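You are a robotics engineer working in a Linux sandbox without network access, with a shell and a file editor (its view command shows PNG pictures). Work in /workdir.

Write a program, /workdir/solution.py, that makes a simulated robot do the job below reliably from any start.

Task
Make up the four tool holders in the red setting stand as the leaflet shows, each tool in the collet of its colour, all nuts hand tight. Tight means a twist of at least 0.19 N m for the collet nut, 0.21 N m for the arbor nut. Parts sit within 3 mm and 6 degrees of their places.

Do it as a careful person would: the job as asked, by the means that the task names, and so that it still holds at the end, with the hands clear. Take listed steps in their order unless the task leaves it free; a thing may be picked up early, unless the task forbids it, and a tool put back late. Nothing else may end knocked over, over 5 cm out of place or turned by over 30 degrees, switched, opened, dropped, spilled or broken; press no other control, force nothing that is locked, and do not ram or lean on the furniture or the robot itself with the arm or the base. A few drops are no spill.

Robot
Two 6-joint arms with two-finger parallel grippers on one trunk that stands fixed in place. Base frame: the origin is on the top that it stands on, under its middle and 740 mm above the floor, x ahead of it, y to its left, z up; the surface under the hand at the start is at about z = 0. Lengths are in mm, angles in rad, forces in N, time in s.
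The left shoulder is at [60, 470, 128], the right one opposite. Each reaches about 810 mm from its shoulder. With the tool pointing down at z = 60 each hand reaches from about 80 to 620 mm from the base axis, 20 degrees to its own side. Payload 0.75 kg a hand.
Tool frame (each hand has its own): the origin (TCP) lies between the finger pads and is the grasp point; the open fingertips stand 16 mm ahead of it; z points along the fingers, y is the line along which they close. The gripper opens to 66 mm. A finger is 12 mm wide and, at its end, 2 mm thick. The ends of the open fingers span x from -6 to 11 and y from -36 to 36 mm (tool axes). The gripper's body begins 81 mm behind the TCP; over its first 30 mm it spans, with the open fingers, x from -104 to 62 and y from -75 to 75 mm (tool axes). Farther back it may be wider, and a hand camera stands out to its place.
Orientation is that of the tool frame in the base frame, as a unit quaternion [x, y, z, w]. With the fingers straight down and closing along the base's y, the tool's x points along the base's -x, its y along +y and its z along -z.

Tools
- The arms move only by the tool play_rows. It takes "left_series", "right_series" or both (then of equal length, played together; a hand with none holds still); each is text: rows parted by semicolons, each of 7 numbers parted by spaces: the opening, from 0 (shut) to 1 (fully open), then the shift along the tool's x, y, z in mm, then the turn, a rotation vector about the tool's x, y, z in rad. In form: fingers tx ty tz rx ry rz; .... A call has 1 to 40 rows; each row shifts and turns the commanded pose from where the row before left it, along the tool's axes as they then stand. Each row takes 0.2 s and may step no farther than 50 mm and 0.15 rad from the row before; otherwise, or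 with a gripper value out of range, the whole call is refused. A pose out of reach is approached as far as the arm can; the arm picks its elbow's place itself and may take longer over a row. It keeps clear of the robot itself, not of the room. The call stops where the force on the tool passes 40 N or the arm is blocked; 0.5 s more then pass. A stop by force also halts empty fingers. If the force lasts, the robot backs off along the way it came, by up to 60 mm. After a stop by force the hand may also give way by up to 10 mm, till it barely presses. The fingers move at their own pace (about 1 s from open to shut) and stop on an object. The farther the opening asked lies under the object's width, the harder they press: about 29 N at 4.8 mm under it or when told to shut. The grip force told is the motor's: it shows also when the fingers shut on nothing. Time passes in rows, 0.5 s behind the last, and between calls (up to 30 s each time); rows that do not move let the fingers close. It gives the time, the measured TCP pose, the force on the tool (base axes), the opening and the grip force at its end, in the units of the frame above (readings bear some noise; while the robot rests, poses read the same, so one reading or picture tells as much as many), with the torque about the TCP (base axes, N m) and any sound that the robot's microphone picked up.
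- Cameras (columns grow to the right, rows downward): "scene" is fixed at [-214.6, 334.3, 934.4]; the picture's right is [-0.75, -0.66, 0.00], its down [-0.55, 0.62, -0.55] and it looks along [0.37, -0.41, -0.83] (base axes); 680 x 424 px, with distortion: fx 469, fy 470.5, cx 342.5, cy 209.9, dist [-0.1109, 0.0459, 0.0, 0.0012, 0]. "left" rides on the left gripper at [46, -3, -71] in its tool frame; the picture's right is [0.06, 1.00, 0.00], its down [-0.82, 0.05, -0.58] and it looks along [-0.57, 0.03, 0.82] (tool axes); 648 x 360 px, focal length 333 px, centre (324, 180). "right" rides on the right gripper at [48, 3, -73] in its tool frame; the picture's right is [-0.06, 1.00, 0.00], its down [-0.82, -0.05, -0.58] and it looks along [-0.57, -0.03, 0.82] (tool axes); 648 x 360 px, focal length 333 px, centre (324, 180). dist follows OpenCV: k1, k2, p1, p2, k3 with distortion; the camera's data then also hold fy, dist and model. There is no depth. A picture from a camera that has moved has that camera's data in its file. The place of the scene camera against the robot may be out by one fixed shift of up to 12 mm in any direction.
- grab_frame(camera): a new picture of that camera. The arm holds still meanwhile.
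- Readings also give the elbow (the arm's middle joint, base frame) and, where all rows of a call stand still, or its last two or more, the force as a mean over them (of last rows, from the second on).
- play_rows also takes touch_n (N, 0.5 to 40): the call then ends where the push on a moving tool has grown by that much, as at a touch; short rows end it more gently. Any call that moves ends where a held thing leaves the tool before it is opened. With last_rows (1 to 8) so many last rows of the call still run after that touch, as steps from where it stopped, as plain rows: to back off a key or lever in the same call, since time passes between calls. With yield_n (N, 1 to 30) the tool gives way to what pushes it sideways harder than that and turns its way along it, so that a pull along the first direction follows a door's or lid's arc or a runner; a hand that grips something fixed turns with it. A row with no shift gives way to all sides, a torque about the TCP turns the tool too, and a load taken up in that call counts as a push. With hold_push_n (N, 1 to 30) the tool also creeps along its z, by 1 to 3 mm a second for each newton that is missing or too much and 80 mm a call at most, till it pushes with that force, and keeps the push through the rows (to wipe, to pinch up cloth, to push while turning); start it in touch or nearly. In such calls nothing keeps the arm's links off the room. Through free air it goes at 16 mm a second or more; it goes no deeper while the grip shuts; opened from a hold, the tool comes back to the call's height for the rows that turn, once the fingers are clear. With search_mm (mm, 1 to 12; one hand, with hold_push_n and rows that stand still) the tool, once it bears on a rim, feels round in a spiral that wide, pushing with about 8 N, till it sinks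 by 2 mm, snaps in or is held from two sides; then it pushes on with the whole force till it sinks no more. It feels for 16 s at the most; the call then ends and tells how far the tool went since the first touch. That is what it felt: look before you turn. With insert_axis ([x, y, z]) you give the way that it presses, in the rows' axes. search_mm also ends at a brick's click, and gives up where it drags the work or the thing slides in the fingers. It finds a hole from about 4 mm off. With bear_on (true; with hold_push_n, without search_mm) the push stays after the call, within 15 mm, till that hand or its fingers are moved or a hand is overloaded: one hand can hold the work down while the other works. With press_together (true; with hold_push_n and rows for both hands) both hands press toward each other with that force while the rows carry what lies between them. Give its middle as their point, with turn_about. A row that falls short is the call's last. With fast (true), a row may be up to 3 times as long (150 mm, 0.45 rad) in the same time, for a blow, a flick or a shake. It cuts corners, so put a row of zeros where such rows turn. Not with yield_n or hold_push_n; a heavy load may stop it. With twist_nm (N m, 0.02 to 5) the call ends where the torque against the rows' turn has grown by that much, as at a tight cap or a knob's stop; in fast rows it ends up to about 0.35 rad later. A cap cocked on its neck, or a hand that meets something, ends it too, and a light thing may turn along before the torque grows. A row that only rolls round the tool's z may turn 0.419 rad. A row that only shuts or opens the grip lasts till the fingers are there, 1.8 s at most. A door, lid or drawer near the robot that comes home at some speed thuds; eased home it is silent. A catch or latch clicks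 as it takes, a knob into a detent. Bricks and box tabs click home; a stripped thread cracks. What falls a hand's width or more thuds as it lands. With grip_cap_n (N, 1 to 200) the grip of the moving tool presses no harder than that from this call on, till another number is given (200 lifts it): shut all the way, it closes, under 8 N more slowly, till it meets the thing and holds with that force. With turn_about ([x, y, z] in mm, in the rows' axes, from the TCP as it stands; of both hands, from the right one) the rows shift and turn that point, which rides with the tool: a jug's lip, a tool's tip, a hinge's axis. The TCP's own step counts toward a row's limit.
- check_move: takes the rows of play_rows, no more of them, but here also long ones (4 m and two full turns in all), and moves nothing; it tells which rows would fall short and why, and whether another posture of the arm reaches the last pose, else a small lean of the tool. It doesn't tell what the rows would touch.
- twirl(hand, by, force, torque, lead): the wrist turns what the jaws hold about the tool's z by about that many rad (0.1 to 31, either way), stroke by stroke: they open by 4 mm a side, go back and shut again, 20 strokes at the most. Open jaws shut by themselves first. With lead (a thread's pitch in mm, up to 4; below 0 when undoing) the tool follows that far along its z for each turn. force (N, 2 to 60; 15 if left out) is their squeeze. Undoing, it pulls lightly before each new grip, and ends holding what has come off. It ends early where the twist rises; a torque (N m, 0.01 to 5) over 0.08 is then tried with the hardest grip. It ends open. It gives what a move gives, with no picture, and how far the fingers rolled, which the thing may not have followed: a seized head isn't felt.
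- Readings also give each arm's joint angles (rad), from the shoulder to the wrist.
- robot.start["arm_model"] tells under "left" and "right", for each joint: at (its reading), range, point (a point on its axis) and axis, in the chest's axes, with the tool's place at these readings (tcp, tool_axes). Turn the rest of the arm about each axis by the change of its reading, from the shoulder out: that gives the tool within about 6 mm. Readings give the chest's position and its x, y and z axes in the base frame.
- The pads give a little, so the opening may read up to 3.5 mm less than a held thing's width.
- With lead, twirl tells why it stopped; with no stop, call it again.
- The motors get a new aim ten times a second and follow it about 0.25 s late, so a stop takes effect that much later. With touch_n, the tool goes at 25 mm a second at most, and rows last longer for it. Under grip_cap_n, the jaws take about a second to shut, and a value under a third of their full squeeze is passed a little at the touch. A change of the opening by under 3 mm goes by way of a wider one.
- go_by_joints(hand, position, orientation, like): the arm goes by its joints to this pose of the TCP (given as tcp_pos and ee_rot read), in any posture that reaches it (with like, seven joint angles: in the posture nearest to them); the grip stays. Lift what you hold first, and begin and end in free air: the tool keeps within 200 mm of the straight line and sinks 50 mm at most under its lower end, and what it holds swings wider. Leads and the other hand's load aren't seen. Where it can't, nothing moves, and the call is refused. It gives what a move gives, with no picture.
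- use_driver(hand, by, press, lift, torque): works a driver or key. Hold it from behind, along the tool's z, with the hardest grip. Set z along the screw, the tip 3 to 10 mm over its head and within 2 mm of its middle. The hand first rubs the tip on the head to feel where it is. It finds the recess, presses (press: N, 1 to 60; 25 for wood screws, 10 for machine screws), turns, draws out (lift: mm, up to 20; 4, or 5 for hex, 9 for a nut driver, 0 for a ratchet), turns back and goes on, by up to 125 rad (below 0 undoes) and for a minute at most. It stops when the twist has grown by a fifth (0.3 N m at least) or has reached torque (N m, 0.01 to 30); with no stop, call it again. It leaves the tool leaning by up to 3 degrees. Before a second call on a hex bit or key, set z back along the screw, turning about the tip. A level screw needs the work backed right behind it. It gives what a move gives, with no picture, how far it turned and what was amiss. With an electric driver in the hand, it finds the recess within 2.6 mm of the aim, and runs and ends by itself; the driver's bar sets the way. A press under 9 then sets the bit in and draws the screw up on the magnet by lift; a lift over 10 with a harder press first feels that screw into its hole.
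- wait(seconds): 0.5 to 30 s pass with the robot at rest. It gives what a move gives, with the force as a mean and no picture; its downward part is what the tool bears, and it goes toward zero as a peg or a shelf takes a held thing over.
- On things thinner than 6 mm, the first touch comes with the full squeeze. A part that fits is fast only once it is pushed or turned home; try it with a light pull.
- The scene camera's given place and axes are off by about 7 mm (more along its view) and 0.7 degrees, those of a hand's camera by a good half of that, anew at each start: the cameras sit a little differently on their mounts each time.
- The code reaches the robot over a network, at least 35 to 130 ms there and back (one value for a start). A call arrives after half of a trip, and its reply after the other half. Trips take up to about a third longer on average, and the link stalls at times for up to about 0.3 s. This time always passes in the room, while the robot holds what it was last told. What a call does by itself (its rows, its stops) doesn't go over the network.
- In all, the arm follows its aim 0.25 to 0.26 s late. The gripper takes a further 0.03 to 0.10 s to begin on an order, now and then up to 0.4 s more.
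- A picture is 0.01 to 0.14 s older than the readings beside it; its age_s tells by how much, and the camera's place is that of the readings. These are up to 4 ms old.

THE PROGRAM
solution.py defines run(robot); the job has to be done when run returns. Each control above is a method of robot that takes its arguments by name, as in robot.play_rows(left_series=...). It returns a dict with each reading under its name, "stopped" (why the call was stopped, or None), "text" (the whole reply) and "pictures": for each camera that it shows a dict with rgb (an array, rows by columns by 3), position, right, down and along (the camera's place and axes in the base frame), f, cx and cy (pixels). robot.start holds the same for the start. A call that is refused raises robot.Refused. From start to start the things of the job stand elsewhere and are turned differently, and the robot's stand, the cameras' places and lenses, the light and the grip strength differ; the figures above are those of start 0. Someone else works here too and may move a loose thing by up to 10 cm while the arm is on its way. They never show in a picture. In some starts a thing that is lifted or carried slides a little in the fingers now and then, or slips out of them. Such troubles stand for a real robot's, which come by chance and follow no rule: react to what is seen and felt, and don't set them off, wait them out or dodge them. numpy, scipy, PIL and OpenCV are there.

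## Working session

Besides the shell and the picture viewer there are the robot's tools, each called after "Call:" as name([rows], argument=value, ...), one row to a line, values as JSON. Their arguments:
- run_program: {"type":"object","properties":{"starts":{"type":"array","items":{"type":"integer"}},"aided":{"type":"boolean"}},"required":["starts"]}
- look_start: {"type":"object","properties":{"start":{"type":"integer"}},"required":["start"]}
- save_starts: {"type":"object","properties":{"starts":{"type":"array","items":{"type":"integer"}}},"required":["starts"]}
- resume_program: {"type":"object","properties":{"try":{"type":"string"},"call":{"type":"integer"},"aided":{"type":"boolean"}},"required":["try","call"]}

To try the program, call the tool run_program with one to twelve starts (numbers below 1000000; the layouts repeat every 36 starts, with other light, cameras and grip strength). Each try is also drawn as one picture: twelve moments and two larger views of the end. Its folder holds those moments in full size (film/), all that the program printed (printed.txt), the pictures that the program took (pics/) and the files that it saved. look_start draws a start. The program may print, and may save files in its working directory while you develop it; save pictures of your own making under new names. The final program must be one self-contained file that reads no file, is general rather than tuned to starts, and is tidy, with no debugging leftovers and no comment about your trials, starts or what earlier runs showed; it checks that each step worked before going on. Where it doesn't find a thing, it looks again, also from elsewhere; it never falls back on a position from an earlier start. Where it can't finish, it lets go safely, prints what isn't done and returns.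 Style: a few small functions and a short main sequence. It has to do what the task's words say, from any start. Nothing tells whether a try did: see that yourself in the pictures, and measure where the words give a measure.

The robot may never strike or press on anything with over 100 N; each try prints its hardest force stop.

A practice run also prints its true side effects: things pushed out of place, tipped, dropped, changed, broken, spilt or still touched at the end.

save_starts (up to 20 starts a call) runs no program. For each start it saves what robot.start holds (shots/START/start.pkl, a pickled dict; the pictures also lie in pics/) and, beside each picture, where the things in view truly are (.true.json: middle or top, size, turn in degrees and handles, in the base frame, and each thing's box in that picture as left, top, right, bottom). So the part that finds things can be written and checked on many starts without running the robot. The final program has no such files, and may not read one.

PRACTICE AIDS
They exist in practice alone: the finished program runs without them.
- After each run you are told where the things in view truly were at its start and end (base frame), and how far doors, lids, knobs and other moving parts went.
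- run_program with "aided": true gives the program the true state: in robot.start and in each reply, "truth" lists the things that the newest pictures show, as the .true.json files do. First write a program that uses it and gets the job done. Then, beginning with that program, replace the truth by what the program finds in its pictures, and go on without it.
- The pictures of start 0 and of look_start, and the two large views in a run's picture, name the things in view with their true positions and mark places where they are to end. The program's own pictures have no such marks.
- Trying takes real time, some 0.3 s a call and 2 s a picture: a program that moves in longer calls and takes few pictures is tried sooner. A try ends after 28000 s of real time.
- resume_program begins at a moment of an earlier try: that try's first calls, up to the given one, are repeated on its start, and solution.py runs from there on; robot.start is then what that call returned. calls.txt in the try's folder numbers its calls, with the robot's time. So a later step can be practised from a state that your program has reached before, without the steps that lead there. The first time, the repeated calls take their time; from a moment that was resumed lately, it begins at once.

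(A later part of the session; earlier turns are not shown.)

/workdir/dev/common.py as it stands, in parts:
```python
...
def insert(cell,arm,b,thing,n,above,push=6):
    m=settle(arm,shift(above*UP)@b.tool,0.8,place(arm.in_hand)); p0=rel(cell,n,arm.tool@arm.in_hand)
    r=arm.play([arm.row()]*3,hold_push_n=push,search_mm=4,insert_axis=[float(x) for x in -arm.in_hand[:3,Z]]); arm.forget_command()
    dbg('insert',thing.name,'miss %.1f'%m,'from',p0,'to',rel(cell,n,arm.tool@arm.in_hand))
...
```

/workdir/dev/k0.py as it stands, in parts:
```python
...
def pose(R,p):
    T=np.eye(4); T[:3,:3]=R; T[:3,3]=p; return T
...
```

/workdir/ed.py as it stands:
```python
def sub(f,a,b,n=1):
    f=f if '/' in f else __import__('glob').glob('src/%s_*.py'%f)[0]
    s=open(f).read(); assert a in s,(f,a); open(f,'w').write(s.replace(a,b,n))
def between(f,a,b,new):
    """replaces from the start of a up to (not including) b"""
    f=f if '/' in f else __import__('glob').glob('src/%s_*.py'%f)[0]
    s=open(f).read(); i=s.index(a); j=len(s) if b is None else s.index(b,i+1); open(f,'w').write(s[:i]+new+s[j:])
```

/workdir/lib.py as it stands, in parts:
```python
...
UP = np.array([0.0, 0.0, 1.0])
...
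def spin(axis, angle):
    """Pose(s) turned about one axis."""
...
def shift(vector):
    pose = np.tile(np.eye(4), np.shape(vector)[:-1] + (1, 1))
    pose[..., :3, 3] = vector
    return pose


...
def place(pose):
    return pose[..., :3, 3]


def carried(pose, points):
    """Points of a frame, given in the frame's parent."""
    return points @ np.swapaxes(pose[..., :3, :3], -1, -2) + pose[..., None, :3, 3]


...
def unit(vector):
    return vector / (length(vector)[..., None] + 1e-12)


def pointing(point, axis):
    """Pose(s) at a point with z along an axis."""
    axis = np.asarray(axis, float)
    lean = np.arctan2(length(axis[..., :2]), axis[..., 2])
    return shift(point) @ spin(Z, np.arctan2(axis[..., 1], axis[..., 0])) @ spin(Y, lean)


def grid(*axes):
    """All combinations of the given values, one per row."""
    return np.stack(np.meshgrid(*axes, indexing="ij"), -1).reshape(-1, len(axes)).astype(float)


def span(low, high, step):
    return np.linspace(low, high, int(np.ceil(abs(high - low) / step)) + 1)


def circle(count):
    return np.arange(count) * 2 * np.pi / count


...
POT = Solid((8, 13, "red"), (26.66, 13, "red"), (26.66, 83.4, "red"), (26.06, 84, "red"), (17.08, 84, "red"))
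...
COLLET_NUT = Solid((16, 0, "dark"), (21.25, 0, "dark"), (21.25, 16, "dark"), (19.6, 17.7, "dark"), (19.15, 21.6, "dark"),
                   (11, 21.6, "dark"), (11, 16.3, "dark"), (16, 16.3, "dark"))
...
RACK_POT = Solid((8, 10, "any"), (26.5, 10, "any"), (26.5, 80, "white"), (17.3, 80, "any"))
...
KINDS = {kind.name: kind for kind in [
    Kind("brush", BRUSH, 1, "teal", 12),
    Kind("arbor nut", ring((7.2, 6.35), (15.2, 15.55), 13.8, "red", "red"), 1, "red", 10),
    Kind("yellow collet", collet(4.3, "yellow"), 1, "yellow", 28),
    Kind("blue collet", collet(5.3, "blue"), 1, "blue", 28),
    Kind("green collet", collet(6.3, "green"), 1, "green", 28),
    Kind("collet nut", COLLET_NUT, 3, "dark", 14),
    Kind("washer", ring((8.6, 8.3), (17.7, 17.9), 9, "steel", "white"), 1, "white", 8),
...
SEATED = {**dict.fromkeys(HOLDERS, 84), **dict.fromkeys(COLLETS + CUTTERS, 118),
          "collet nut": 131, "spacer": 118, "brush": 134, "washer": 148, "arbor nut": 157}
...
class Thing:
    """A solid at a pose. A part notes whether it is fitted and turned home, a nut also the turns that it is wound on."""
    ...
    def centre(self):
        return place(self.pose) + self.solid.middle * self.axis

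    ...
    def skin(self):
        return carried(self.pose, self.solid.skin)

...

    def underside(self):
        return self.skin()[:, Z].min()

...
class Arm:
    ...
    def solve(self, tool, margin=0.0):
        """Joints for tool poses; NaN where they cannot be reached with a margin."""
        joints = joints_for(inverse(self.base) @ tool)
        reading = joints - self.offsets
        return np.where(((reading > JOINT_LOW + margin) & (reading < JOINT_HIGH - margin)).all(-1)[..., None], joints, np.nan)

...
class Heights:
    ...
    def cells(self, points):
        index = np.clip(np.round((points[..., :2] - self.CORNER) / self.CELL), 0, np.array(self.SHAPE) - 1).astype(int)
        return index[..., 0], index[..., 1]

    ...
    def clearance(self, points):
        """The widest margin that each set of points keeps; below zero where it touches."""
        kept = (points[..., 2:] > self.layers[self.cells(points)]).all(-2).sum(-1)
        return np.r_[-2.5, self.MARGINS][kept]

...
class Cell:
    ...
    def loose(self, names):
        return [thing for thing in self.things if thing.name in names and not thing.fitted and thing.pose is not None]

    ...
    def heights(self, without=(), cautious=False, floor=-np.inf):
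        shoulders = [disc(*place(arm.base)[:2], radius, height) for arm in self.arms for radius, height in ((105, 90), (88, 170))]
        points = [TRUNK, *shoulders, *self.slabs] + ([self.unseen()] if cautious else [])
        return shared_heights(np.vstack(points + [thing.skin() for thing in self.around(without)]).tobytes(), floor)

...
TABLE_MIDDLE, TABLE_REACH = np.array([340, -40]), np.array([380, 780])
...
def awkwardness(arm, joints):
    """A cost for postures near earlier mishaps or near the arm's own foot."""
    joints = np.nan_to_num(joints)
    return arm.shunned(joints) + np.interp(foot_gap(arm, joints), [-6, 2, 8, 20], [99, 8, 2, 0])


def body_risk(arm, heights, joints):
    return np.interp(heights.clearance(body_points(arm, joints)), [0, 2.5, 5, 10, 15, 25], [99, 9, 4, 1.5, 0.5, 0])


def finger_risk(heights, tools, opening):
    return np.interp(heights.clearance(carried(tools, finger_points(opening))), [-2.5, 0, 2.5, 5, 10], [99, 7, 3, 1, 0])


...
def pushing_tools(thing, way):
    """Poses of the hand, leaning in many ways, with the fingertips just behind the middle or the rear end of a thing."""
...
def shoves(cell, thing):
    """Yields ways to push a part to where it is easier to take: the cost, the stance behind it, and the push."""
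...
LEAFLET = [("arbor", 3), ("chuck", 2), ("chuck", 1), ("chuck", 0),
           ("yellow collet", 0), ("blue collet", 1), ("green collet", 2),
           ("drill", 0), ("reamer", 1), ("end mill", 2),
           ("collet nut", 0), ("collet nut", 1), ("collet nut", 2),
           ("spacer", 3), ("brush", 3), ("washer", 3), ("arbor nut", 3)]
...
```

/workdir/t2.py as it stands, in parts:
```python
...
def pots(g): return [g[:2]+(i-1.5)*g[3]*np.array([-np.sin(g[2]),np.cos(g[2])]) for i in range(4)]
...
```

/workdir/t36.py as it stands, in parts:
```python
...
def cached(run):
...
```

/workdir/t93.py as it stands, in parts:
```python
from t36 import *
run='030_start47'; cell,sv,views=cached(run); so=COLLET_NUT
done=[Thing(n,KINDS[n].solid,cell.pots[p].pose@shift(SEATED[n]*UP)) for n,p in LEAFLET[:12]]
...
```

```bash
cd /workdir && cat src/[a-z]_*.py > lib.py && cat > t94.py <<'EOF'
from t36 import *
run='030_start47'; cell,sv,views=cached(run); so=COLLET_NUT
done=[Thing(n,KINDS[n].solid,cell.pots[p].pose@shift(SEATED[n]*UP)) for n,p in LEAFLET[:12]]
for d in done: d.fitted=True
print([place(p.pose) for p in cell.rack_pots],[place(p.pose) for p in cell.pots], POT.radius, POT.bottom, POT.top, RACK_POT.radius, RACK_POT.bottom, RACK_POT.top)
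for p,ax in (([283.69,130.82,25.66],[0.67,-0.72,0.18]),([282.08,132.58,27.12],[0.7,-0.71,0.12])):
    thing=Thing('collet nut',so,pointing(np.array(p,float),unit(np.array(ax)))); cell.things=done+[thing]
    print('centre',thing.centre,'underside',thing.underside())
    support, distance, offset = cell.support(thing.centre), 40 + thing.solid.bound / 1.5, thing.centre[:2] - TABLE_MIDDLE
    before, after = (cell.heights(without, floor=support + 1) for without in ([], [thing]))
    fixtures, fork = cell.heights(cell.loose(KINDS), floor=support + 1), min(thing.solid.radius, 12)
    for way in spin(Z, circle(16))[:, :3, X]:
        room = fixtures.clearance(carried(shift(span(15, distance, 10)[:, None] * way + (2 + thing.solid.radius / 5) * UP), thing.skin()[::10]))
        tools, push = pushing_tools(thing, way), shift(distance * way)
        out=[]
        for arm in cell.arms:
            start, end, above = (arm.solve(motion @ tools, 0.05) for motion in (np.eye(4), push, shift(55 * UP)))
            reached = (np.abs(np.c_[end - start, above - start]) < 0.8).all(1)
            if reached.any():
                poses, start, end, above = tools[reached], start[reached], end[reached], above[reached]
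                c1 = sum(awkwardness(arm, joints) + body_risk(arm, before, joints) for joints in (start, end, above))
                c2= finger_risk(before, poses, fork)
                c3= sum(finger_risk(after, shift(part * distance * way) @ poses, fork) for part in (0.3, 0.6, 1))
                k=np.argmin(c1+c2+c3); out.append((arm.side,round(c1[k]),round(c2[k]),round(c3[k])))
        print(way.round(2),room.round(1),out)
EOF
python t94.py; ls runs/030_start47/film | head -20
```

```text
[array([330., 254.,   0.]), array([419.23, 242.25,   0.  ]), array([318.25, 164.77,   0.  ]), array([407.48, 153.02,   0.  ])] [array([297.9 ,  58.48,   0.  ]), array([298.13, -26.52,   0.  ]), array([ 298.37, -111.52,    0.  ]), array([ 298.6 , -196.52,    0.  ])] 26.66 13.0 84.0 26.5 10.0 80.0
centre [290.93 123.04  27.6 ] underside 4.757189555101721
[1. 0. 0.] [-2.5 -2.5 -2.5 -2.5  0.   0. ] [('left', 0, 1, 5), ('right', 100, 7, 113)]
[0.92 0.38 0.  ] [-2.5 -2.5 -2.5 -2.5 -2.5 -2.5] [('left', 2, 3, 101), ('right', 104, 3, 107)]
[0.71 0.71 0.  ] [-2.5 -2.5 -2.5 -2.5 -2.5 -2.5] [('left', 2, 7, 105), ('right', 100, 99, 297)]
[0.38 0.92 0.  ] [-2.5 -2.5 -2.5 -2.5 -2.5 -2.5] [('left', 2, 7, 109), ('right', 102, 99, 297)]
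[0. 1. 0.] [-2.5 -2.5 -2.5 -2.5 -2.5 -2.5] [('left', 5, 99, 21), ('right', 202, 99, 205)]
[-0.38  0.92  0.  ] [-2.5 -2.5 -2.5 -2.5 -2.5  2.5] [('left', 0, 99, 13), ('right', 202, 99, 113)]
[-0.71  0.71  0.  ] [-2.5  0.   2.5  5.   5.  10. ] [('left', 4, 99, 4), ('right', 202, 99, 103)]
[-0.92  0.38  0.  ] [ 0.   2.5  5.   5.  10.  10. ] [('left', 2, 99, 2), ('right', 198, 99, 109)]
[-1.  0.  0.] [0.  0.  0.  0.  2.5 5. ] [('left', 2, 99, 5), ('right', 202, 99, 201)]
[-0.92 -0.38  0.  ] [ 0.   0.  -2.5 -2.5 -2.5  0. ] [('left', 2, 99, 15), ('right', 202, 99, 201)]
[-0.71 -0.71  0.  ] [-2.5 -2.5 -2.5 -2.5 -2.5 -2.5] [('left', 1, 99, 13), ('right', 202, 99, 17)]
[-0.38 -0.92  0.  ] [-2.5 -2.5 -2.5 -2.5 -2.5 -2.5] [('left', 1, 99, 11), ('right', 200, 99, 113)]
[-0. -1.  0.] [-2.5 -2.5 -2.5 -2.5 -2.5 -2.5] [('left', 2, 7, 11), ('right', 297, 99, 109)]
[ 0.38 -0.92  0.  ] [-2.5 -2.5 -2.5 -2.5 -2.5 -2.5] [('left', 0, 1, 107), ('right', 297, 7, 201)]
[ 0.71 -0.71  0.  ] [-2.5 -2.5 -2.5 -2.5 -2.5 -2.5] [('left', 2, 1, 105), ('right', 107, 99, 201)]
[ 0.92 -0.38  0.  ] [-2.5 -2.5 -2.5 -2.5 -2.5 -2.5] [('left', 2, 1, 9), ('right', 104, 7, 201)]
centre [289.61 124.94  28.41] underside 6.022255916708406
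[1. 0. 0.] [-2.5 -2.5 -2.5 -2.5  0.   0. ] [('left', 0, 1, 11), ('right', 100, 3, 109)]
[0.92 0.38 0.  ] [-2.5 -2.5 -2.5 -2.5 -2.5 -2.5] [('left', 0, 1, 103), ('right', 102, 3, 103)]
[0.71 0.71 0.  ] [-2.5 -2.5 -2.5 -2.5 -2.5 -2.5] [('left', 2, 7, 105), ('right', 104, 7, 205)]
[0.38 0.92 0.  ] [-2.5 -2.5 -2.5 -2.5 -2.5 -2.5] [('left', 2, 7, 107), ('right', 101, 99, 297)]
[0. 1. 0.] [-2.5 -2.5 -2.5 -2.5 -2.5 -2.5] [('left', 4, 99, 103), ('right', 202, 99, 205)]
[-0.38  0.92  0.  ] [-2.5 -2.5 -2.5 -2.5 -2.5  5. ] [('left', 4, 99, 5), ('right', 207, 99, 101)]
[-0.71  0.71  0.  ] [-2.5  0.   2.5  5.   5.  10. ] [('left', 2, 99, 4), ('right', 202, 99, 100)]
[-0.92  0.38  0.  ] [ 2.5  2.5  5.   5.  10.  15. ] [('left', 1, 99, 2), ('right', 202, 99, 100)]
[-1.  0.  0.] [2.5 2.5 2.5 2.5 2.5 5. ] [('left', 2, 99, 5), ('right', 200, 99, 113)]
[-0.92 -0.38  0.  ] [0. 0. 0. 0. 0. 0.] [('left', 1, 99, 11), ('right', 202, 99, 201)]
[-0.71 -0.71  0.  ] [ 0.   0.  -2.5 -2.5 -2.5 -2.5] [('left', 1, 99, 13), ('right', 202, 99, 9)]
[-0.38 -0.92  0.  ] [ 0.  -2.5 -2.5 -2.5 -2.5 -2.5] [('left', 0, 99, 11), ('right', 207, 99, 11)]
[-0. -1.  0.] [ 0.  -2.5 -2.5 -2.5 -2.5 -2.5] [('left', 2, 3, 13), ('right', 202, 99, 113)]
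[ 0.38 -0.92  0.  ] [ 0.  -2.5 -2.5 -2.5 -2.5 -2.5] [('left', 0, 1, 105), ('right', 297, 7, 199)]
[ 0.71 -0.71  0.  ] [ 0.   0.  -2.5 -2.5 -2.5 -2.5] [('left', 2, 1, 107), ('right', 107, 99, 201)]
[ 0.92 -0.38  0.  ] [-2.5 -2.5  0.   0.  -2.5 -2.5] [('left', 2, 1, 9), ('right', 104, 7, 201)]
00_0s.png
01_66s.png
02_185s.png
03_302s.png
04_477s.png
05_910s.png
06_1124s.png
07_1549s.png
08_1903s.png
09_2345s.png
10_3198s.png
11_3471s.png
```

```bash
cd /workdir && cat src/e_room.py src/d_arm.py
```

```text
# ---------------------------------------------------------------- free space and travel

def box(low, high, step=15):
    """Points on the faces of a box."""
    points = grid(*[span(a, b, step) for a, b in zip(low, high)])
    return points[((points == low) | (points == high)).any(1)]


HAND_POINTS = np.vstack([box((-24, -75, -100), (24, 75, -80), 17),      # rail
                         box((36, -18, -92), (62, 18, -68), 18),        # camera
                         box((-118, -27, -134), (-45, 27, -98), 19),    # bracket
                         [(45 * np.cos(a), 45 * np.sin(a), z) for a in circle(8) for z in (-140, -180, -220)]])
FINGER_POINTS = np.array([(x, y, z) for z in (16, 8, 0, -10, -22, -35, -48, -60, -72) for wide in [min(1, (16 - z) / 64)]
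                          for x in span(-3 - 23 * wide, 9 + 17 * wide, 14) for y in span(0, 3 + 22 * wide, 14)])


def finger_points(opening):
    finger = FINGER_POINTS + [0, opening / 2, 0]
    return np.vstack([finger, finger * [1, -1, 1]])


FOREARM_POINTS = np.array([(40 * np.cos(a), 40 * np.sin(a), z) for a in circle(6) for z in span(100, 300, 50)])


class Heights:
    """How high the table and all that stands on it rise, widened by several margins. None is kept from a given floor."""
    CELL, CORNER, SHAPE = 2.5, np.array([-300.0, -1000.0]), (500, 800)
    MARGINS = np.array([0, 2.5, 5, 10, 15, 25])

    def __init__(self, points, floor=-np.inf):
        top = np.zeros(self.SHAPE, np.float32)
        np.maximum.at(top, self.cells(points), points[:, Z].astype(np.float32))
        top = cv2.morphologyEx(top, cv2.MORPH_CLOSE, np.ones((3, 3), np.uint8))
        ground = np.minimum(top, floor)
        top[top <= floor] = -99
        layers = [top]
        for more in np.diff(self.MARGINS):
            size = 2 * int(more / self.CELL) + 1
            layers.append(cv2.dilate(layers[-1], cv2.getStructuringElement(cv2.MORPH_ELLIPSE, (size, size))) + np.float32(more))
        self.layers = np.maximum(np.dstack(layers), ground[..., None])

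    def cells(self, points):
        index = np.clip(np.round((points[..., :2] - self.CORNER) / self.CELL), 0, np.array(self.SHAPE) - 1).astype(int)
        return index[..., 0], index[..., 1]

    def top(self, points):
        return self.layers[(*self.cells(points), 0)]

    def clearance(self, points):
        """The widest margin that each set of points keeps; below zero where it touches."""
        kept = (points[..., 2:] > self.layers[self.cells(points)]).all(-2).sum(-1)
        return np.r_[-2.5, self.MARGINS][kept]

    def hides(self, eye, points):
        """Whether something stands between the eye and each point."""
        line = points[..., None, :] + np.linspace(0.04, 0.8, 20)[:, None] * (eye - points)[..., None, :]
        return (line[..., Z] < self.top(line)).any(-1)


@lru_cache(maxsize=3)
def shared_heights(packed_points, floor):
    return Heights(np.frombuffer(packed_points).reshape(-1, 3), floor)


def disc(x, y, radius, height):
    points = grid(span(-radius, radius, 4), span(-radius, radius, 4), [height])
    return points[length(points[:, :2]) <= radius] + [x, y, 0]


def body_points(arm, joints):
    forearm, tool = link_poses(joints)
    return np.concatenate([carried(arm.base @ tool, HAND_POINTS), carried(arm.base @ forearm, FOREARM_POINTS)], 1)


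def arm_clearance(arm, heights, joints, opening, load=np.zeros((0, 3))):
    """Clearance of the forearm, the hand and the points of a load (in the tool's frame) at each of the joints."""
    ahead = np.vstack([finger_points(opening), load])
    return np.concatenate([np.minimum(heights.clearance(body_points(arm, part)), heights.clearance(carried(arm.tool_at(part), ahead)))
                           for part in np.array_split(joints, len(joints) // 200 + 1)])


def foot_gap(arm, joints):
    """How far the commanded hand stays out of the zone that the robot keeps free around the arm's own foot."""
    points = carried(link_poses(joints - arm.offsets - sag(joints))[1], grid([0], [-41, 41], [-66, -33]))
    return np.hypot(np.maximum(length(points[..., :2]) - 80, 0), np.maximum(points[..., Z] + 52, 0)).min(-1) - 56


def joint_line(corners, step=0.04):
    return np.vstack([corners[:1]] + [np.linspace(a, b, int(np.abs(b - a).max() / step) + 2)[1:] for a, b in zip(corners, corners[1:])])


def paced(path, pace):
    """The joints of a path that lie a row apart; a pace of 1 is the full speed."""
    poses = link_poses(path)[1]
    steps = to_twist(inverse(poses[:-1]) @ poses[1:])
    effort = np.r_[0, np.cumsum(np.maximum(length(steps[:, :3]) / 0.13, length(steps[:, 3:]) / 43) + 1e-9)]
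    marks = np.linspace(0, effort[-1], int(effort[-1] / pace) + 2)[1:]
    return np.transpose([np.interp(marks, effort, column) for column in path.T])


def raised(arm, joints, rise):
    """The same wrist, drawn up and in."""
    tool = arm.tool_at(joints)
    inward = unit((place(arm.base) - place(tool)) * [1, 1, 0])
    options = arm.solve(shift(rise * UP + np.arange(0, 200, 15)[:, None] * inward) @ tool)
    options = options[options[:, 2] > min(0.8, joints[2])]
    return options[0] if len(options) else joints


def ways(arm, goal):
    """Yields ways to the joints as lists of corners: first the direct ones, then some roundabout ones."""
    start, rng = arm.joints, np.random.default_rng(len(arm.mishaps))
    yield [start, goal]
    for rise in (40, 90, 160):
        first, last = raised(arm, start, rise), raised(arm, goal, rise)
        yield [start, first, last, goal]
        yield [start, first, raised(arm, (first + last) / 2, rise), last, goal]
        yield [start, first, *[np.r_[joints[0], -0.5, 1.5, joints[3:]] for joints in (first, last)], last, goal]
    for _ in range(40):
        first, last = (raised(arm, joints, rng.uniform(20, 160)) for joints in (start, goal))
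        middle = first + rng.uniform() * (last - first) + rng.normal([0, -0.3, -0.2, 0, 0, 0], [0.3, 0.3, 0.3, 0.4, 0.4, 0.4])
        yield [start, first, np.clip(middle, JOINT_LOW + [0.1, 0.1, 0.35, 0.1, 0.1, 0.1], JOINT_HIGH - 0.1), last, goal]


def steered(arm, joints, point, goals):
    """The joints, with those of the shoulder and the elbow changed so that a point of the tool's frame comes near the goals."""
    for _ in range(5):
        places = carried(arm.tool_at(joints[:, None] + 0.001 * np.eye(4, 6, -1)), point[None])[:, :, 0]
        slopes = (places[:, 1:] - places[:, :1]) / 0.001
        step = np.linalg.solve(slopes @ slopes.swapaxes(1, 2) + 50 ** 2 * np.eye(3), slopes @ (goals - places[:, 0])[..., None])
        joints[:, :3] = np.clip(joints[:, :3] + np.clip(step[..., 0], -0.4, 0.4), JOINT_LOW[:3] + 0.15, JOINT_HIGH[:3] - 0.1)
    return joints


def low_ways(arm, goal):
    """Yields ways on which the held part keeps low, however the wrist turns meanwhile."""
    point, rng = arm.held.at(arm.in_hand).centre, np.random.default_rng(len(arm.mishaps))
    ends, share = carried(arm.tool_at(np.array([arm.joints, goal])), point[None])[:, 0], np.linspace(0, 1, 7)[:, None]
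    for boldness in np.linspace(0.2, 2, 120):
        first, last = ends + boldness * rng.exponential(50, (2, 1)) * UP
        line = first + share * (last - first) + boldness * np.sin(np.pi * share) * [*rng.normal(0, 60, 2), rng.exponential(50)]
        timing = share ** np.exp(np.r_[0, 0, 0, rng.normal(0, 0.6, 3)])
        yield [arm.joints, *steered(arm, arm.joints + timing * (goal - arm.joints), point, line), goal]


def carrying_cost(arm, path):
    """A part is best carried low and by a short way, so that it cannot fall far."""
    height = carried(arm.tool_at(path) @ arm.in_hand, np.zeros((1, 3)))[:, 0, Z]
    return height.max() + height.mean() + len(path)


def routes(arm, heights, goal):
    """Yields paths to the joints that keep clear of everything: those with room to spare, then the tight ones."""
    load, paths, tight = np.zeros((0, 3)), (joint_line(np.array(corners)) for corners in ways(arm, goal)), []
    if arm.held is not None:
        load = carried(arm.in_hand, arm.held.solid.skin[::15])
        paths = sorted([*paths, *(joint_line(np.array(corners)) for corners in low_ways(arm, goal))], key=lambda path: carrying_cost(arm, path))
    for path in paths:
        kept = arm_clearance(arm, heights, path, max(arm.gap, arm.opening), load)
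        tool = place(arm.tool_at(path))
        away = length(tool - tool[0]), length(tool - tool[-1])
        wanted = np.minimum(25, np.minimum(kept[0] + away[0] / 5, kept[-1] + away[1] / 5))
        shortfall = np.maximum(wanted - 5 - kept, 0).sum()
        if shortfall == 0:
            yield path
        elif not np.any((kept < 0) & (wanted > 15)):
            tight.append((shortfall + 30 * np.sum(kept < 0) + len(path) / 5, path))
    yield from (path for _, path in sorted(tight, key=lambda entry: entry[0])[:5])


def travel(arm, heights, goal, pace=1.0):
    if not arm.command_known:
        arm.renew_command()
    arm.bias = -arm.sag(arm.reading)
    for path in routes(arm, heights, goal):
        path = paced(path, pace)
        if arm.allowed(arm.commanded_poses(arm.commands_for(path)[0])):
            if arm.follow(path):
                return
            raise Trouble("the %s arm was stopped on its way" % arm.side)
    arm.mishaps = np.vstack([arm.mishaps, goal])
    raise Trouble("there is no free way for the %s arm" % arm.side)


def glide(arm, goal, step=15.0, free=True):
    """Moves the tool along a line."""
    path = arm.solve(straight(arm.tool, goal, step))
    if np.isnan(path).any() or np.abs(np.diff(np.vstack([arm.joints, path]), axis=0)).max() > 0.8:
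        arm.mishaps = np.vstack([arm.mishaps, arm.joints])
        raise Trouble("the %s arm cannot reach" % arm.side)
    if not arm.follow(path, free):
        raise Trouble("the %s hand was stopped" % arm.side)


def settle(arm, goal, tolerance=1.0, point=np.zeros(3), step=15.0):
    """Brings the tool to a pose in free air, correcting till a point of its frame is in place.

    Height counts half. Returns how far off the point stays.
    """
    misses = []
    for _ in range(8):
        glide(arm, goal, step)
        misses.append(carried(arm.tool, point[None])[0] - carried(goal, point[None])[0])
        blocked = len(misses) > 2 and length(misses[-1]) > 4 and length(np.ptp(misses[-3:], axis=0)) < 2
        if blocked or length(misses[-1] * [1, 1, 0.5]) < tolerance:
            break
    dbg("settle", len(misses), misses[-1])
    return length(misses[-1] * [1, 1, 0.5])


def descend(arm):
    """Lowers the hand till it, or what it holds, rests on something."""
    for _ in range(30):
        height = arm.tool[Z, 3]
        glide(arm, shift(-12 * UP) @ arm.tool, 6, free=False)
        if arm.tool[Z, 3] > height - 4:
            return


# ---------------------------------------------------------------- arms

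UPPER_ARM, FOREARM, HAND = np.array([59.55, 0, 300.0]), 300.0, 199.9
ELBOW_SET = np.arctan2(UPPER_ARM[X], UPPER_ARM[Z])
# The joints stay in these ranges, clear of their stops, a straight elbow and a straight wrist.
JOINT_LOW = np.array([-2.2, -1.6, 0.42, -2.9, 0.2, -2.95])
JOINT_HIGH = np.array([2.2, 1.17, 2.9, 2.9, 2.14, 2.95])
# By friction each joint trails its command by so much, and by a share of its sag on top.
FRICTION, LOAD_FRICTION = np.array([0.004, 0.002, 0.007, 0.002, 0.002, 0.004]), np.array([0, 0.62, 0.15, 0, 0, 0])
STIFFNESS = np.array([43.0, 265.0, 227.0, 40.0, 37.0, 20.0])   # N m for each rad
OPEN = 66.0


def link_poses(joints):
    """Poses of the forearm and of the tool in the shoulder's frame."""
    q = np.moveaxis(joints, -1, 0)
    forearm = spin(Z, q[0]) @ spin(Y, q[1]) @ shift(UPPER_ARM) @ spin(Y, q[2])
    return forearm, forearm @ shift(FOREARM * UP) @ spin(Z, q[3]) @ spin(Y, q[4]) @ spin(Z, q[5]) @ shift(HAND * UP)


def joints_for(tool):
    """Joints for tool poses in the shoulder's frame; NaN where the wrist is out of reach."""
    wrist = place(tool) - HAND * tool[..., :3, Z]
    out, upper = length(wrist[..., :2]), length(UPPER_ARM)
    cosine = (length(wrist) ** 2 - upper ** 2 - FOREARM ** 2) / (2 * upper * FOREARM)
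    bend = np.arccos(np.where((np.abs(cosine) < 1) & (out > 90), cosine, np.nan))
    waist = np.arctan2(wrist[..., Y], wrist[..., X])
    lean = np.arctan2(out, wrist[..., Z]) - np.arctan2(FOREARM * np.sin(bend), upper + FOREARM * np.cos(bend))
    m = spin(Y, -lean - bend) @ spin(Z, -waist) @ tool
    return np.stack([waist, lean - ELBOW_SET, bend + ELBOW_SET, np.arctan2(m[..., 1, 2], m[..., 0, 2]),
                     np.arccos(np.clip(m[..., 2, 2], -1, 1)), np.arctan2(m[..., 2, 1], -m[..., 2, 0])], -1)


def sag(joints):
    """How far gravity pulls the joints beyond their commands."""
    q = np.moveaxis(joints, -1, 0)
    upper, fore = np.sin(q[1] + ELBOW_SET), np.sin(q[1] + q[2])
    pitch = np.cos(q[1] + q[2]) * np.cos(q[3]) * np.sin(q[4]) + fore * np.cos(q[4])
    return np.stack([0 * fore, 0.010 * upper + 0.009 * fore + 0.003 * pitch, 0.012 * fore + 0.004 * pitch,
                     0 * fore, 0.006 * pitch, 0 * fore], -1)


def sag_by_load(joints, middle):
    """How far each newton of a load at a point of the tool's frame pulls the joints."""
    nudged = joints[..., None, :] + 0.001 * np.eye(7, 6)
    height = carried(link_poses(nudged)[1], middle[None])[..., 0, Z]
    return (height[..., 6:] - height[..., :6]) / STIFFNESS


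def straight(start, end, step=12.0):
    """Poses from one to another along a line, the first left out."""
    twist = to_twist(inverse(start) @ end)
    count = int(max(length(twist[3:]) / step, length(twist[:3]) / 0.148)) + 1
    return start @ from_twist(np.linspace(0, 1, count + 1)[1:, None] * twist)


class Arm:
    """One arm with its gripper and camera. Poses and joints are the true ones, as far as the calibration knows them."""

    def __init__(self, robot, side):
        self.robot, self.side = robot, side
        self.sign = 1 if side == "left" else -1
        self.built_shoulder = np.add(robot.start["arm_model"][side]["point"][1], robot.start["chest position"])
        self.read(robot.start)
        picture = robot.start["pictures"][side]
        camera = shift(picture["position"])
        camera[:3, :3] = Rotation.from_matrix(np.transpose([picture["right"], picture["down"], picture["along"]])).as_matrix()
        self.built_mount = inverse(self.told) @ camera
        self.lens = Lens(picture)
        self.set_errors(np.zeros(15))
        self.opening = OPEN
        self.held, self.in_hand, self.grip = None, None, None
        self.mishaps = np.zeros((0, 6))
        self.forget_command()

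    def set_errors(self, errors):
        """Takes the joints' offsets (6), the twist of the camera on its mount (6) and the shoulder's shift (3)."""
        self.errors, self.offsets = errors, errors[:6]
        self.mount = self.built_mount @ from_twist(errors[6:12])
        self.base = shift(self.built_shoulder + errors[12:])

    def read(self, reply):
        self.angles = reply[self.side + "_joint angles"]
        self.reading = np.delete(self.angles, 2) * [-self.sign, 1, 1, -self.sign, 1, -self.sign]
        self.told = shift(reply[self.side + "_tcp_pos"])
        self.told[:3, :3] = Rotation.from_quat(reply[self.side + "_ee_rot"]).as_matrix()
        self.gap, self.torque = reply[self.side + "_finger_gap"], np.array(reply[self.side + "_ft_torque"])
        return reply

    def sag(self, joints):
        if self.held is None:
            return sag(joints)
        return sag(joints) + WEIGHTS.get(self.held.name, 0.5) * sag_by_load(joints, self.held.at(self.in_hand).centre)

    def friction(self, joints):
        return FRICTION + LOAD_FRICTION * np.abs(self.sag(joints))

    def take(self, thing, in_hand):
        """Notes what the hand holds from now on, if anything."""
        before = self.sag(self.reading)
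        self.held, self.in_hand = thing, in_hand
        self.bias = self.bias + before - self.sag(self.reading)

    def forget_command(self):
        """After a stop or a push the robot's command is about the one that holds the arm where it is."""
        self.command_known, self.bias = False, -self.sag(self.reading)
        self.command = self.reading + self.bias

    def renew_command(self):
        """Gives the robot a known command that holds the arm where it is. This needs free air around the hand."""
        command = self.reading - self.sag(self.reading)
        goal = self.told @ inverse(link_poses(self.reading)[1]) @ link_poses(command)[1]
        with suppress(self.robot.Refused):
            self.read(self.robot.go_by_joints(hand=self.side, position=place(goal).tolist(), like=list(self.angles),
                                              orientation=Rotation.from_matrix(goal[:3, :3]).as_quat().tolist()))
            self.command, self.command_known, self.bias = command, True, -self.sag(self.reading)

    def holds(self):
        """Whether the fingers are shut on something as wide as their grip expects."""
        return self.opening == 0 and self.grip.width - 5.5 < self.gap < self.grip.width + 3

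    @property
    def load(self):
        """The held part, where it is now."""
        return self.held.at(self.tool @ self.in_hand)

    @property
    def joints(self):
        return self.reading + self.offsets

    @property
    def tool(self):
        return self.tool_at(self.joints)

    def tool_at(self, joints):
        return self.base @ link_poses(joints)[1]

    def solve(self, tool, margin=0.0):
        """Joints for tool poses; NaN where they cannot be reached with a margin."""
        joints = joints_for(inverse(self.base) @ tool)
        reading = joints - self.offsets
        return np.where(((reading > JOINT_LOW + margin) & (reading < JOINT_HIGH - margin)).all(-1)[..., None], joints, np.nan)

    def row(self, step=np.zeros(6)):
        return " ".join(f"{value:.5f}" for value in (self.opening / OPEN, *step[3:], *step[:3]))

    def rows(self, poses):
        return [self.row(step) for step in to_twist(inverse(poses[:-1]) @ poses[1:])]

    def commanded_poses(self, commands):
        """Poses that lead through commanded joints in steps that are small enough for a row."""
        poses = [link_poses(self.command)[1]]
        for pose in link_poses(commands)[1]:
            poses.extend(straight(poses[-1], pose, 49.0))
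        return np.array(poses)

    def allowed(self, poses):
        """Whether the robot finds the way through commanded poses in reach and clear of its own body."""
        rows = self.rows(poses[np.unique(np.linspace(0, len(poses) - 1, 41).astype(int))])
        try:
            return "every row is in reach" in self.robot.check_move(**{self.side + "_series": ";".join(rows)})["text"]
        except self.robot.Refused:
            return False

    def play(self, rows, **options):
        for first in range(0, len(rows), 40):
            try:
                reply = self.read(self.robot.play_rows(**{self.side + "_series": ";".join(rows[first:first + 40])}, **options))
            except self.robot.Refused as refusal:
                self.forget_command()
                raise Trouble("a move of the %s arm was refused" % self.side) from refusal
            if reply["stopped"]:
                break
        if reply["stopped"] or "hold_push_n" in options:
            self.forget_command()
        return reply

    def commands_for(self, path):
        """Commands that take the arm through joints, leading each joint by its friction."""
        path = np.vstack([self.joints, path]) - self.offsets
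        leads = [np.clip((self.command - self.reading - self.bias) / self.friction(self.reading), -1, 1)]
        for step in np.diff(path, axis=0):
            leads.append(np.where(np.abs(step) > 0.001, np.sign(step), leads[-1]))
        return (path + self.bias + self.sag(self.reading) - self.sag(path) + leads * self.friction(path))[1:], leads[-1]

    def follow(self, path, free=True):
        """Moves through joints and tells whether it got there. In free air the joints' pull is learned anew."""
        start, (commands, lead) = self.reading, self.commands_for(path)
        poses = self.commanded_poses(commands)
        if not self.allowed(poses) or self.play(self.rows(poses))["stopped"]:
            self.mishaps = np.vstack([self.mishaps, path[-1]])
            return False
        self.command = commands[-1]
        self.bias = self.bias + self.sag(start) - self.sag(self.reading)
        lag, friction = self.command - self.reading, self.friction(self.reading)
        if free:
            moved = ((self.reading - start) * lead > 0.002) | (np.abs(self.reading - start) > 0.03)
            self.bias = np.clip(np.where(moved, (self.bias + lag - lead * friction) / 2, self.bias), lag - friction, lag + friction)
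        return np.abs(lag).max() < 0.25

    def shunned(self, joints):
        """A cost for postures near those at which something went wrong."""
        return 8 * np.exp(-(length(joints[:, None] - self.mishaps) / 0.3) ** 2).sum(1)

    def look(self):
        picture = self.robot.grab_frame(camera=self.side)["pictures"][self.side]
        return View(self, np.ascontiguousarray(picture["rgb"]), self.reading, self.gap)

    def roll(self, angle, step=0.4, **options):
        """Turns the tool about its own axis. Tells whether it was stopped."""
        count = int(abs(angle) / step) + 1
        self.command = self.command + angle * np.eye(6)[5]
        return bool(self.play([self.row(np.r_[0, 0, angle / count, 0, 0, 0])] * count, **options)["stopped"])

    def set_opening(self, opening):
        self.opening = float(np.clip(opening, 0, OPEN))
        self.play([self.row()])

    def release(self, opening):
        """Opens the fingers, once the arm neither presses nor pulls."""
        poses = self.commanded_poses((self.reading + self.bias)[None])
        self.command = self.reading + self.bias
        self.play(self.rows(poses))
        self.set_opening(opening)
```

```bash
cd /workdir && cp -r src tmp/src_030b && cat > tmp/e80.py <<'EOF'
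import sys; sys.path.insert(0,'.')
from ed import *
between('i','def pushing_tools(thing, way):','def shoves(cell, thing):','''def pushing_tools(thing, way):
    """Poses of the hand, leaning in many ways, with the fingertips just behind the middle or the rear end of a thing.

    They push low, or else high up, where a round thing leaves more room. Also gives a cost for each.
    """
    skin, side = thing.skin() - thing.centre, np.cross(UP, way)
    rear = -np.sign(way @ thing.axis) * (thing.solid.top - thing.solid.middle) * (side @ thing.axis)
    tips, costs = [], []
    for aside, level, gap in grid([0, rear], np.array([0.4, -0.4]) * skin[:, Z].min(), [4, 12]):
        back = (skin @ way)[(np.abs(skin @ side - aside) < 8) & (skin[:, Z] > level - 3)].min(initial=0)
        tips.append(thing.centre + (back - gap) * way + aside * side + level * UP)
        costs.append(5.0 * (level > 0))
    spot, bearing, lean, roll = grid(range(len(tips)), circle(8), [0.1, 0.4, 0.7, 1.0], circle(12)).T
    spot = spot.astype(int)
    return shift(np.array(tips)[spot]) @ spin(Z, bearing) @ spin(Y, np.pi - lean) @ spin(Z, roll) @ shift(-16 * UP), np.array(costs)[spot]


''')
EOF
python tmp/e80.py; cat src/[a-z]_*.py > lib.py; cat > t94.py <<'EOF'
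from t36 import *
run='030_start47'; cell,sv,views=cached(run); so=COLLET_NUT
done=[Thing(n,KINDS[n].solid,cell.pots[p].pose@shift(SEATED[n]*UP)) for n,p in LEAFLET[:12]]
for d in done: d.fitted=True
for p,ax in (([283.69,130.82,25.66],[0.67,-0.72,0.18]),([282.08,132.58,27.12],[0.7,-0.71,0.12]),([281.44,132.15,22.84],[0.67,-0.72,0.17])):
    thing=Thing('collet nut',so,pointing(np.array(p,float),unit(np.array(ax)))); cell.things=done+[thing]
    print('centre',thing.centre,'underside',thing.underside())
    support, distance, offset = cell.support(thing.centre), 40 + thing.solid.bound / 1.5, thing.centre[:2] - TABLE_MIDDLE
    before, after = (cell.heights(without, floor=support + 1) for without in ([], [thing]))
    fixtures = cell.heights(cell.loose(KINDS), floor=support + 1)
    for way in spin(Z, circle(16))[5:10, :3, X]:
        room = fixtures.clearance(carried(shift(span(15, distance, 10)[:, None] * way + (2 + thing.solid.radius / 5) * UP), thing.skin()[::10]))
        (tools,c0), push = pushing_tools(thing, way), shift(distance * way)
        out=[]
        for arm in cell.arms[:1]:
          for fork in (12,0):
            start, end, above = (arm.solve(motion @ tools, 0.05) for motion in (np.eye(4), push, shift(55 * UP)))
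            reached = (np.abs(np.c_[end - start, above - start]) < 0.8).all(1)
            if reached.any():
                poses, start, end, above = tools[reached], start[reached], end[reached], above[reached]
                c1 = sum(awkwardness(arm, joints) + body_risk(arm, before, joints) for joints in (start, end, above))
                c2= finger_risk(before, poses, fork)
                c3= sum(finger_risk(after, shift(part * distance * way) @ poses, fork) for part in (0.3, 0.6, 1))
                k=np.argmin(c1+c2+c3+c0[reached]); out.append((fork,round(c1[k]),round(c2[k]),round(c3[k]),c0[reached][k],place(poses[k]@shift(16*UP)).round(),poses[k][:3,Z].round(1)))
        print(way.round(2),room.round(1),out)
EOF
python t94.py
```

```text
centre [290.93 123.04  27.6 ] underside 4.757189555101721
[-0.38  0.92  0.  ] [-2.5 -2.5 -2.5 -2.5 -2.5  2.5] [(12, 0, 99, 0, np.float64(5.0), array([297., 107.,  37.]), array([ 0.8,  0. , -0.5])), (0, 0, 7, 0, np.float64(5.0), array([300., 100.,  37.]), array([ 0.8,  0. , -0.5]))]
[-0.71  0.71  0.  ] [-2.5  0.   2.5  5.   5.  10. ] [(12, 0, 99, 0, np.float64(5.0), array([300., 113.,  37.]), array([ 0.8,  0. , -0.5])), (0, 0, 99, 2, np.float64(0.0), array([303., 111.,  18.]), array([ 0.8,  0. , -0.5]))]
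[-0.92  0.38  0.  ] [ 0.   2.5  5.   5.  10.  10. ] [(12, 1, 99, 2, np.float64(0.0), array([311., 115.,  18.]), array([ 0.8,  0. , -0.5])), (0, 1, 99, 2, np.float64(0.0), array([311., 115.,  18.]), array([ 0.8,  0. , -0.5]))]
[-1.  0.  0.] [0.  0.  0.  0.  2.5 5. ] [(12, 2, 99, 3, np.float64(0.0), array([316., 123.,  18.]), array([ 0.8,  0. , -0.5])), (0, 0, 99, 3, np.float64(0.0), array([316., 123.,  18.]), array([ 0.8,  0. , -0.5]))]
[-0.92 -0.38  0.  ] [ 0.   0.  -2.5 -2.5 -2.5  0. ] [(12, 0, 99, 0, np.float64(5.0), array([314., 132.,  37.]), array([ 0.8,  0. , -0.5])), (0, 0, 99, 0, np.float64(5.0), array([314., 132.,  37.]), array([ 0.8,  0. , -0.5]))]
centre [289.61 124.94  28.41] underside 6.022255916708406
[-0.38  0.92  0.  ] [-2.5 -2.5 -2.5 -2.5 -2.5  5. ] [(12, 0, 99, 0, np.float64(5.0), array([296., 109.,  37.]), array([ 0.8,  0. , -0.5])), (0, 0, 7, 0, np.float64(5.0), array([299., 101.,  37.]), array([ 0.8,  0. , -0.5]))]
[-0.71  0.71  0.  ] [-2.5  0.   2.5  5.   5.  10. ] [(12, 2, 99, 2, np.float64(0.0), array([301., 113.,  19.]), array([ 0.6,  0. , -0.8])), (0, 0, 99, 2, np.float64(0.0), array([301., 113.,  19.]), array([ 0.8,  0. , -0.5]))]
[-0.92  0.38  0.  ] [ 2.5  2.5  5.   5.  10.  15. ] [(12, 1, 99, 2, np.float64(0.0), array([308., 117.,  19.]), array([ 0.8,  0. , -0.5])), (0, 1, 99, 1, np.float64(0.0), array([305., 114.,  19.]), array([ 0.8,  0. , -0.5]))]
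[-1.  0.  0.] [2.5 2.5 2.5 2.5 2.5 5. ] [(12, 0, 99, 0, np.float64(5.0), array([308., 117.,  37.]), array([ 0.8,  0. , -0.5])), (0, 0, 99, 3, np.float64(0.0), array([315., 125.,  19.]), array([ 0.8,  0. , -0.5]))]
[-0.92 -0.38  0.  ] [0. 0. 0. 0. 0. 0.] [(12, 0, 99, 0, np.float64(5.0), array([316., 125.,  37.]), array([ 0.8,  0. , -0.5])), (0, 0, 99, 5, np.float64(0.0), array([313., 135.,  19.]), array([ 0.8,  0. , -0.5]))]
centre [288.69 124.36  24.68] underside 1.9005022984510411
[-0.38  0.92  0.  ] [-2.5 -2.5 -2.5 -2.5 -2.5  2.5] [(12, 0, 99, 0, np.float64(5.0), array([295., 109.,  34.]), array([ 0.8,  0. , -0.5])), (0, 0, 7, 0, np.float64(5.0), array([298., 101.,  34.]), array([ 0.8,  0. , -0.5]))]
[-0.71  0.71  0.  ] [-2.5  0.   2.5  2.5  5.  10. ] [(12, 0, 99, 0, np.float64(5.0), array([298., 115.,  34.]), array([ 0.8,  0. , -0.5])), (0, 0, 99, 0, np.float64(5.0), array([298., 115.,  34.]), array([ 0.8,  0. , -0.5]))]
[-0.92  0.38  0.  ] [-2.5  2.5  2.5  5.  10.  15. ] [(12, 0, 99, 0, np.float64(5.0), array([306., 117.,  34.]), array([ 0.8,  0. , -0.5])), (0, 0, 99, 4, np.float64(0.0), array([309., 116.,  16.]), array([ 0.8,  0. , -0.5]))]
[-1.  0.  0.] [0.  0.  0.  0.  2.5 5. ] [(12, 0, 99, 0, np.float64(5.0), array([313., 124.,  34.]), array([ 0.8,  0. , -0.5])), (0, 2, 99, 3, np.float64(0.0), array([314., 124.,  16.]), array([ 0.8,  0. , -0.5]))]
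[-0.92 -0.38  0.  ] [-2.5 -2.5 -2.5 -2.5 -2.5 -2.5] [(12, 0, 99, 0, np.float64(5.0), array([311., 134.,  34.]), array([ 0.8,  0. , -0.5])), (0, 0, 99, 0, np.float64(5.0), array([311., 134.,  34.]), array([ 0.8,  0. , -0.5]))]
```

```bash
cd /workdir && cat > t95.py <<'EOF'
from t36 import *
run='030_start47'; cell,sv,views=cached(run); so=COLLET_NUT
done=[Thing(n,KINDS[n].solid,cell.pots[p].pose@shift(SEATED[n]*UP)) for n,p in LEAFLET[:12]]
for d in done: d.fitted=True
p,ax=([283.69,130.82,25.66],[0.67,-0.72,0.18])
thing=Thing('collet nut',so,pointing(np.array(p,float),unit(np.array(ax)))); cell.things=done+[thing]
before, after = (cell.heights(without, floor=1) for without in ([], [thing]))
top=before.layers[...,0]; i,j=before.cells(np.array([[180,0,0],[460,300,0.]]))
im=np.clip(top[i[0]:i[1],j[0]:j[1]],0,220); im=cv2.applyColorMap((im*255/220).astype(np.uint8),cv2.COLORMAP_JET)
cv2.imwrite('tmp/a.png',cv2.resize(im[::-1,::-1],None,fx=5,fy=5,interpolation=cv2.INTER_NEAREST))
arm=cell.arms[0]
for way in spin(Z, circle(16))[6:9, :3, X]:
    tools,c0=pushing_tools(thing,way); start=arm.solve(tools,0.05); ok=np.isfinite(start[:,0])
    tools,start=tools[ok],start[ok]
    f=finger_risk(before,tools,0); fa=finger_risk(after,tools,0); b=body_risk(arm,before,start)
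    print(way.round(2),len(tools),'finger ok',(f<99).sum(),'w/o thing',(fa<99).sum(),'body ok',(b<99).sum(),'both',((f<99)&(b<99)).sum(),((fa<99)&(b<99)).sum())
    for k in np.flatnonzero((f<99)&(b<99))[:5]: print('   ',f[k],b[k],tools[k][:3,Z].round(2),start[k].round(2))
EOF
python t95.py
```

```text
[-0.71  0.71  0.  ] 2539 finger ok 167 w/o thing 575 body ok 277 both 12 131
    7.0 9.0 [-0.39  0.   -0.92] [-0.83  0.61  1.38 -0.3   1.43 -0.75]
    7.0 9.0 [-0.39  0.   -0.92] [-0.83  0.58  1.38 -0.29  1.47  2.38]
    7.0 9.0 [-0.39  0.   -0.92] [-0.83  0.58  1.38 -0.29  1.47 -0.76]
    7.0 4.0 [-0.39  0.   -0.92] [-0.83  0.58  1.38 -0.29  1.47  0.81]
    3.0 9.0 [-0.39  0.   -0.92] [-0.83  0.58  1.38 -0.29  1.47  1.33]
[-0.92  0.38  0.  ] 2522 finger ok 227 w/o thing 548 body ok 310 both 18 118
    3.0 1.5 [-0.39  0.   -0.92] [-0.81  0.62  1.37 -0.29  1.44 -0.73]
    1.0 4.0 [-0.39  0.   -0.92] [-0.81  0.58  1.37 -0.29  1.47  2.4 ]
    1.0 4.0 [-0.39  0.   -0.92] [-0.81  0.58  1.37 -0.29  1.47 -2.31]
    1.0 4.0 [-0.39  0.   -0.92] [-0.81  0.58  1.37 -0.29  1.47 -0.74]
    3.0 4.0 [-0.39  0.   -0.92] [-0.81  0.58  1.37 -0.29  1.47  0.83]
[-1.  0.  0.] 2549 finger ok 201 w/o thing 397 body ok 355 both 16 96
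    7.0 9.0 [-0.39  0.   -0.92] [-0.79  0.61  1.4  -0.28  1.44 -1.23]
    3.0 4.0 [-0.64  0.   -0.76] [-0.72  0.74  1.2  -0.45  1.74 -1.2 ]
    3.0 9.0 [-0.39  0.   -0.92] [-0.79  0.58  1.38 -0.28  1.48 -1.24]
    7.0 4.0 [-0.64  0.   -0.76] [-0.71  0.76  1.16 -0.44  1.76 -1.2 ]
    7.0 1.5 [-0.39  0.   -0.92] [-0.8   0.62  1.37 -0.29  1.44 -0.72]
```

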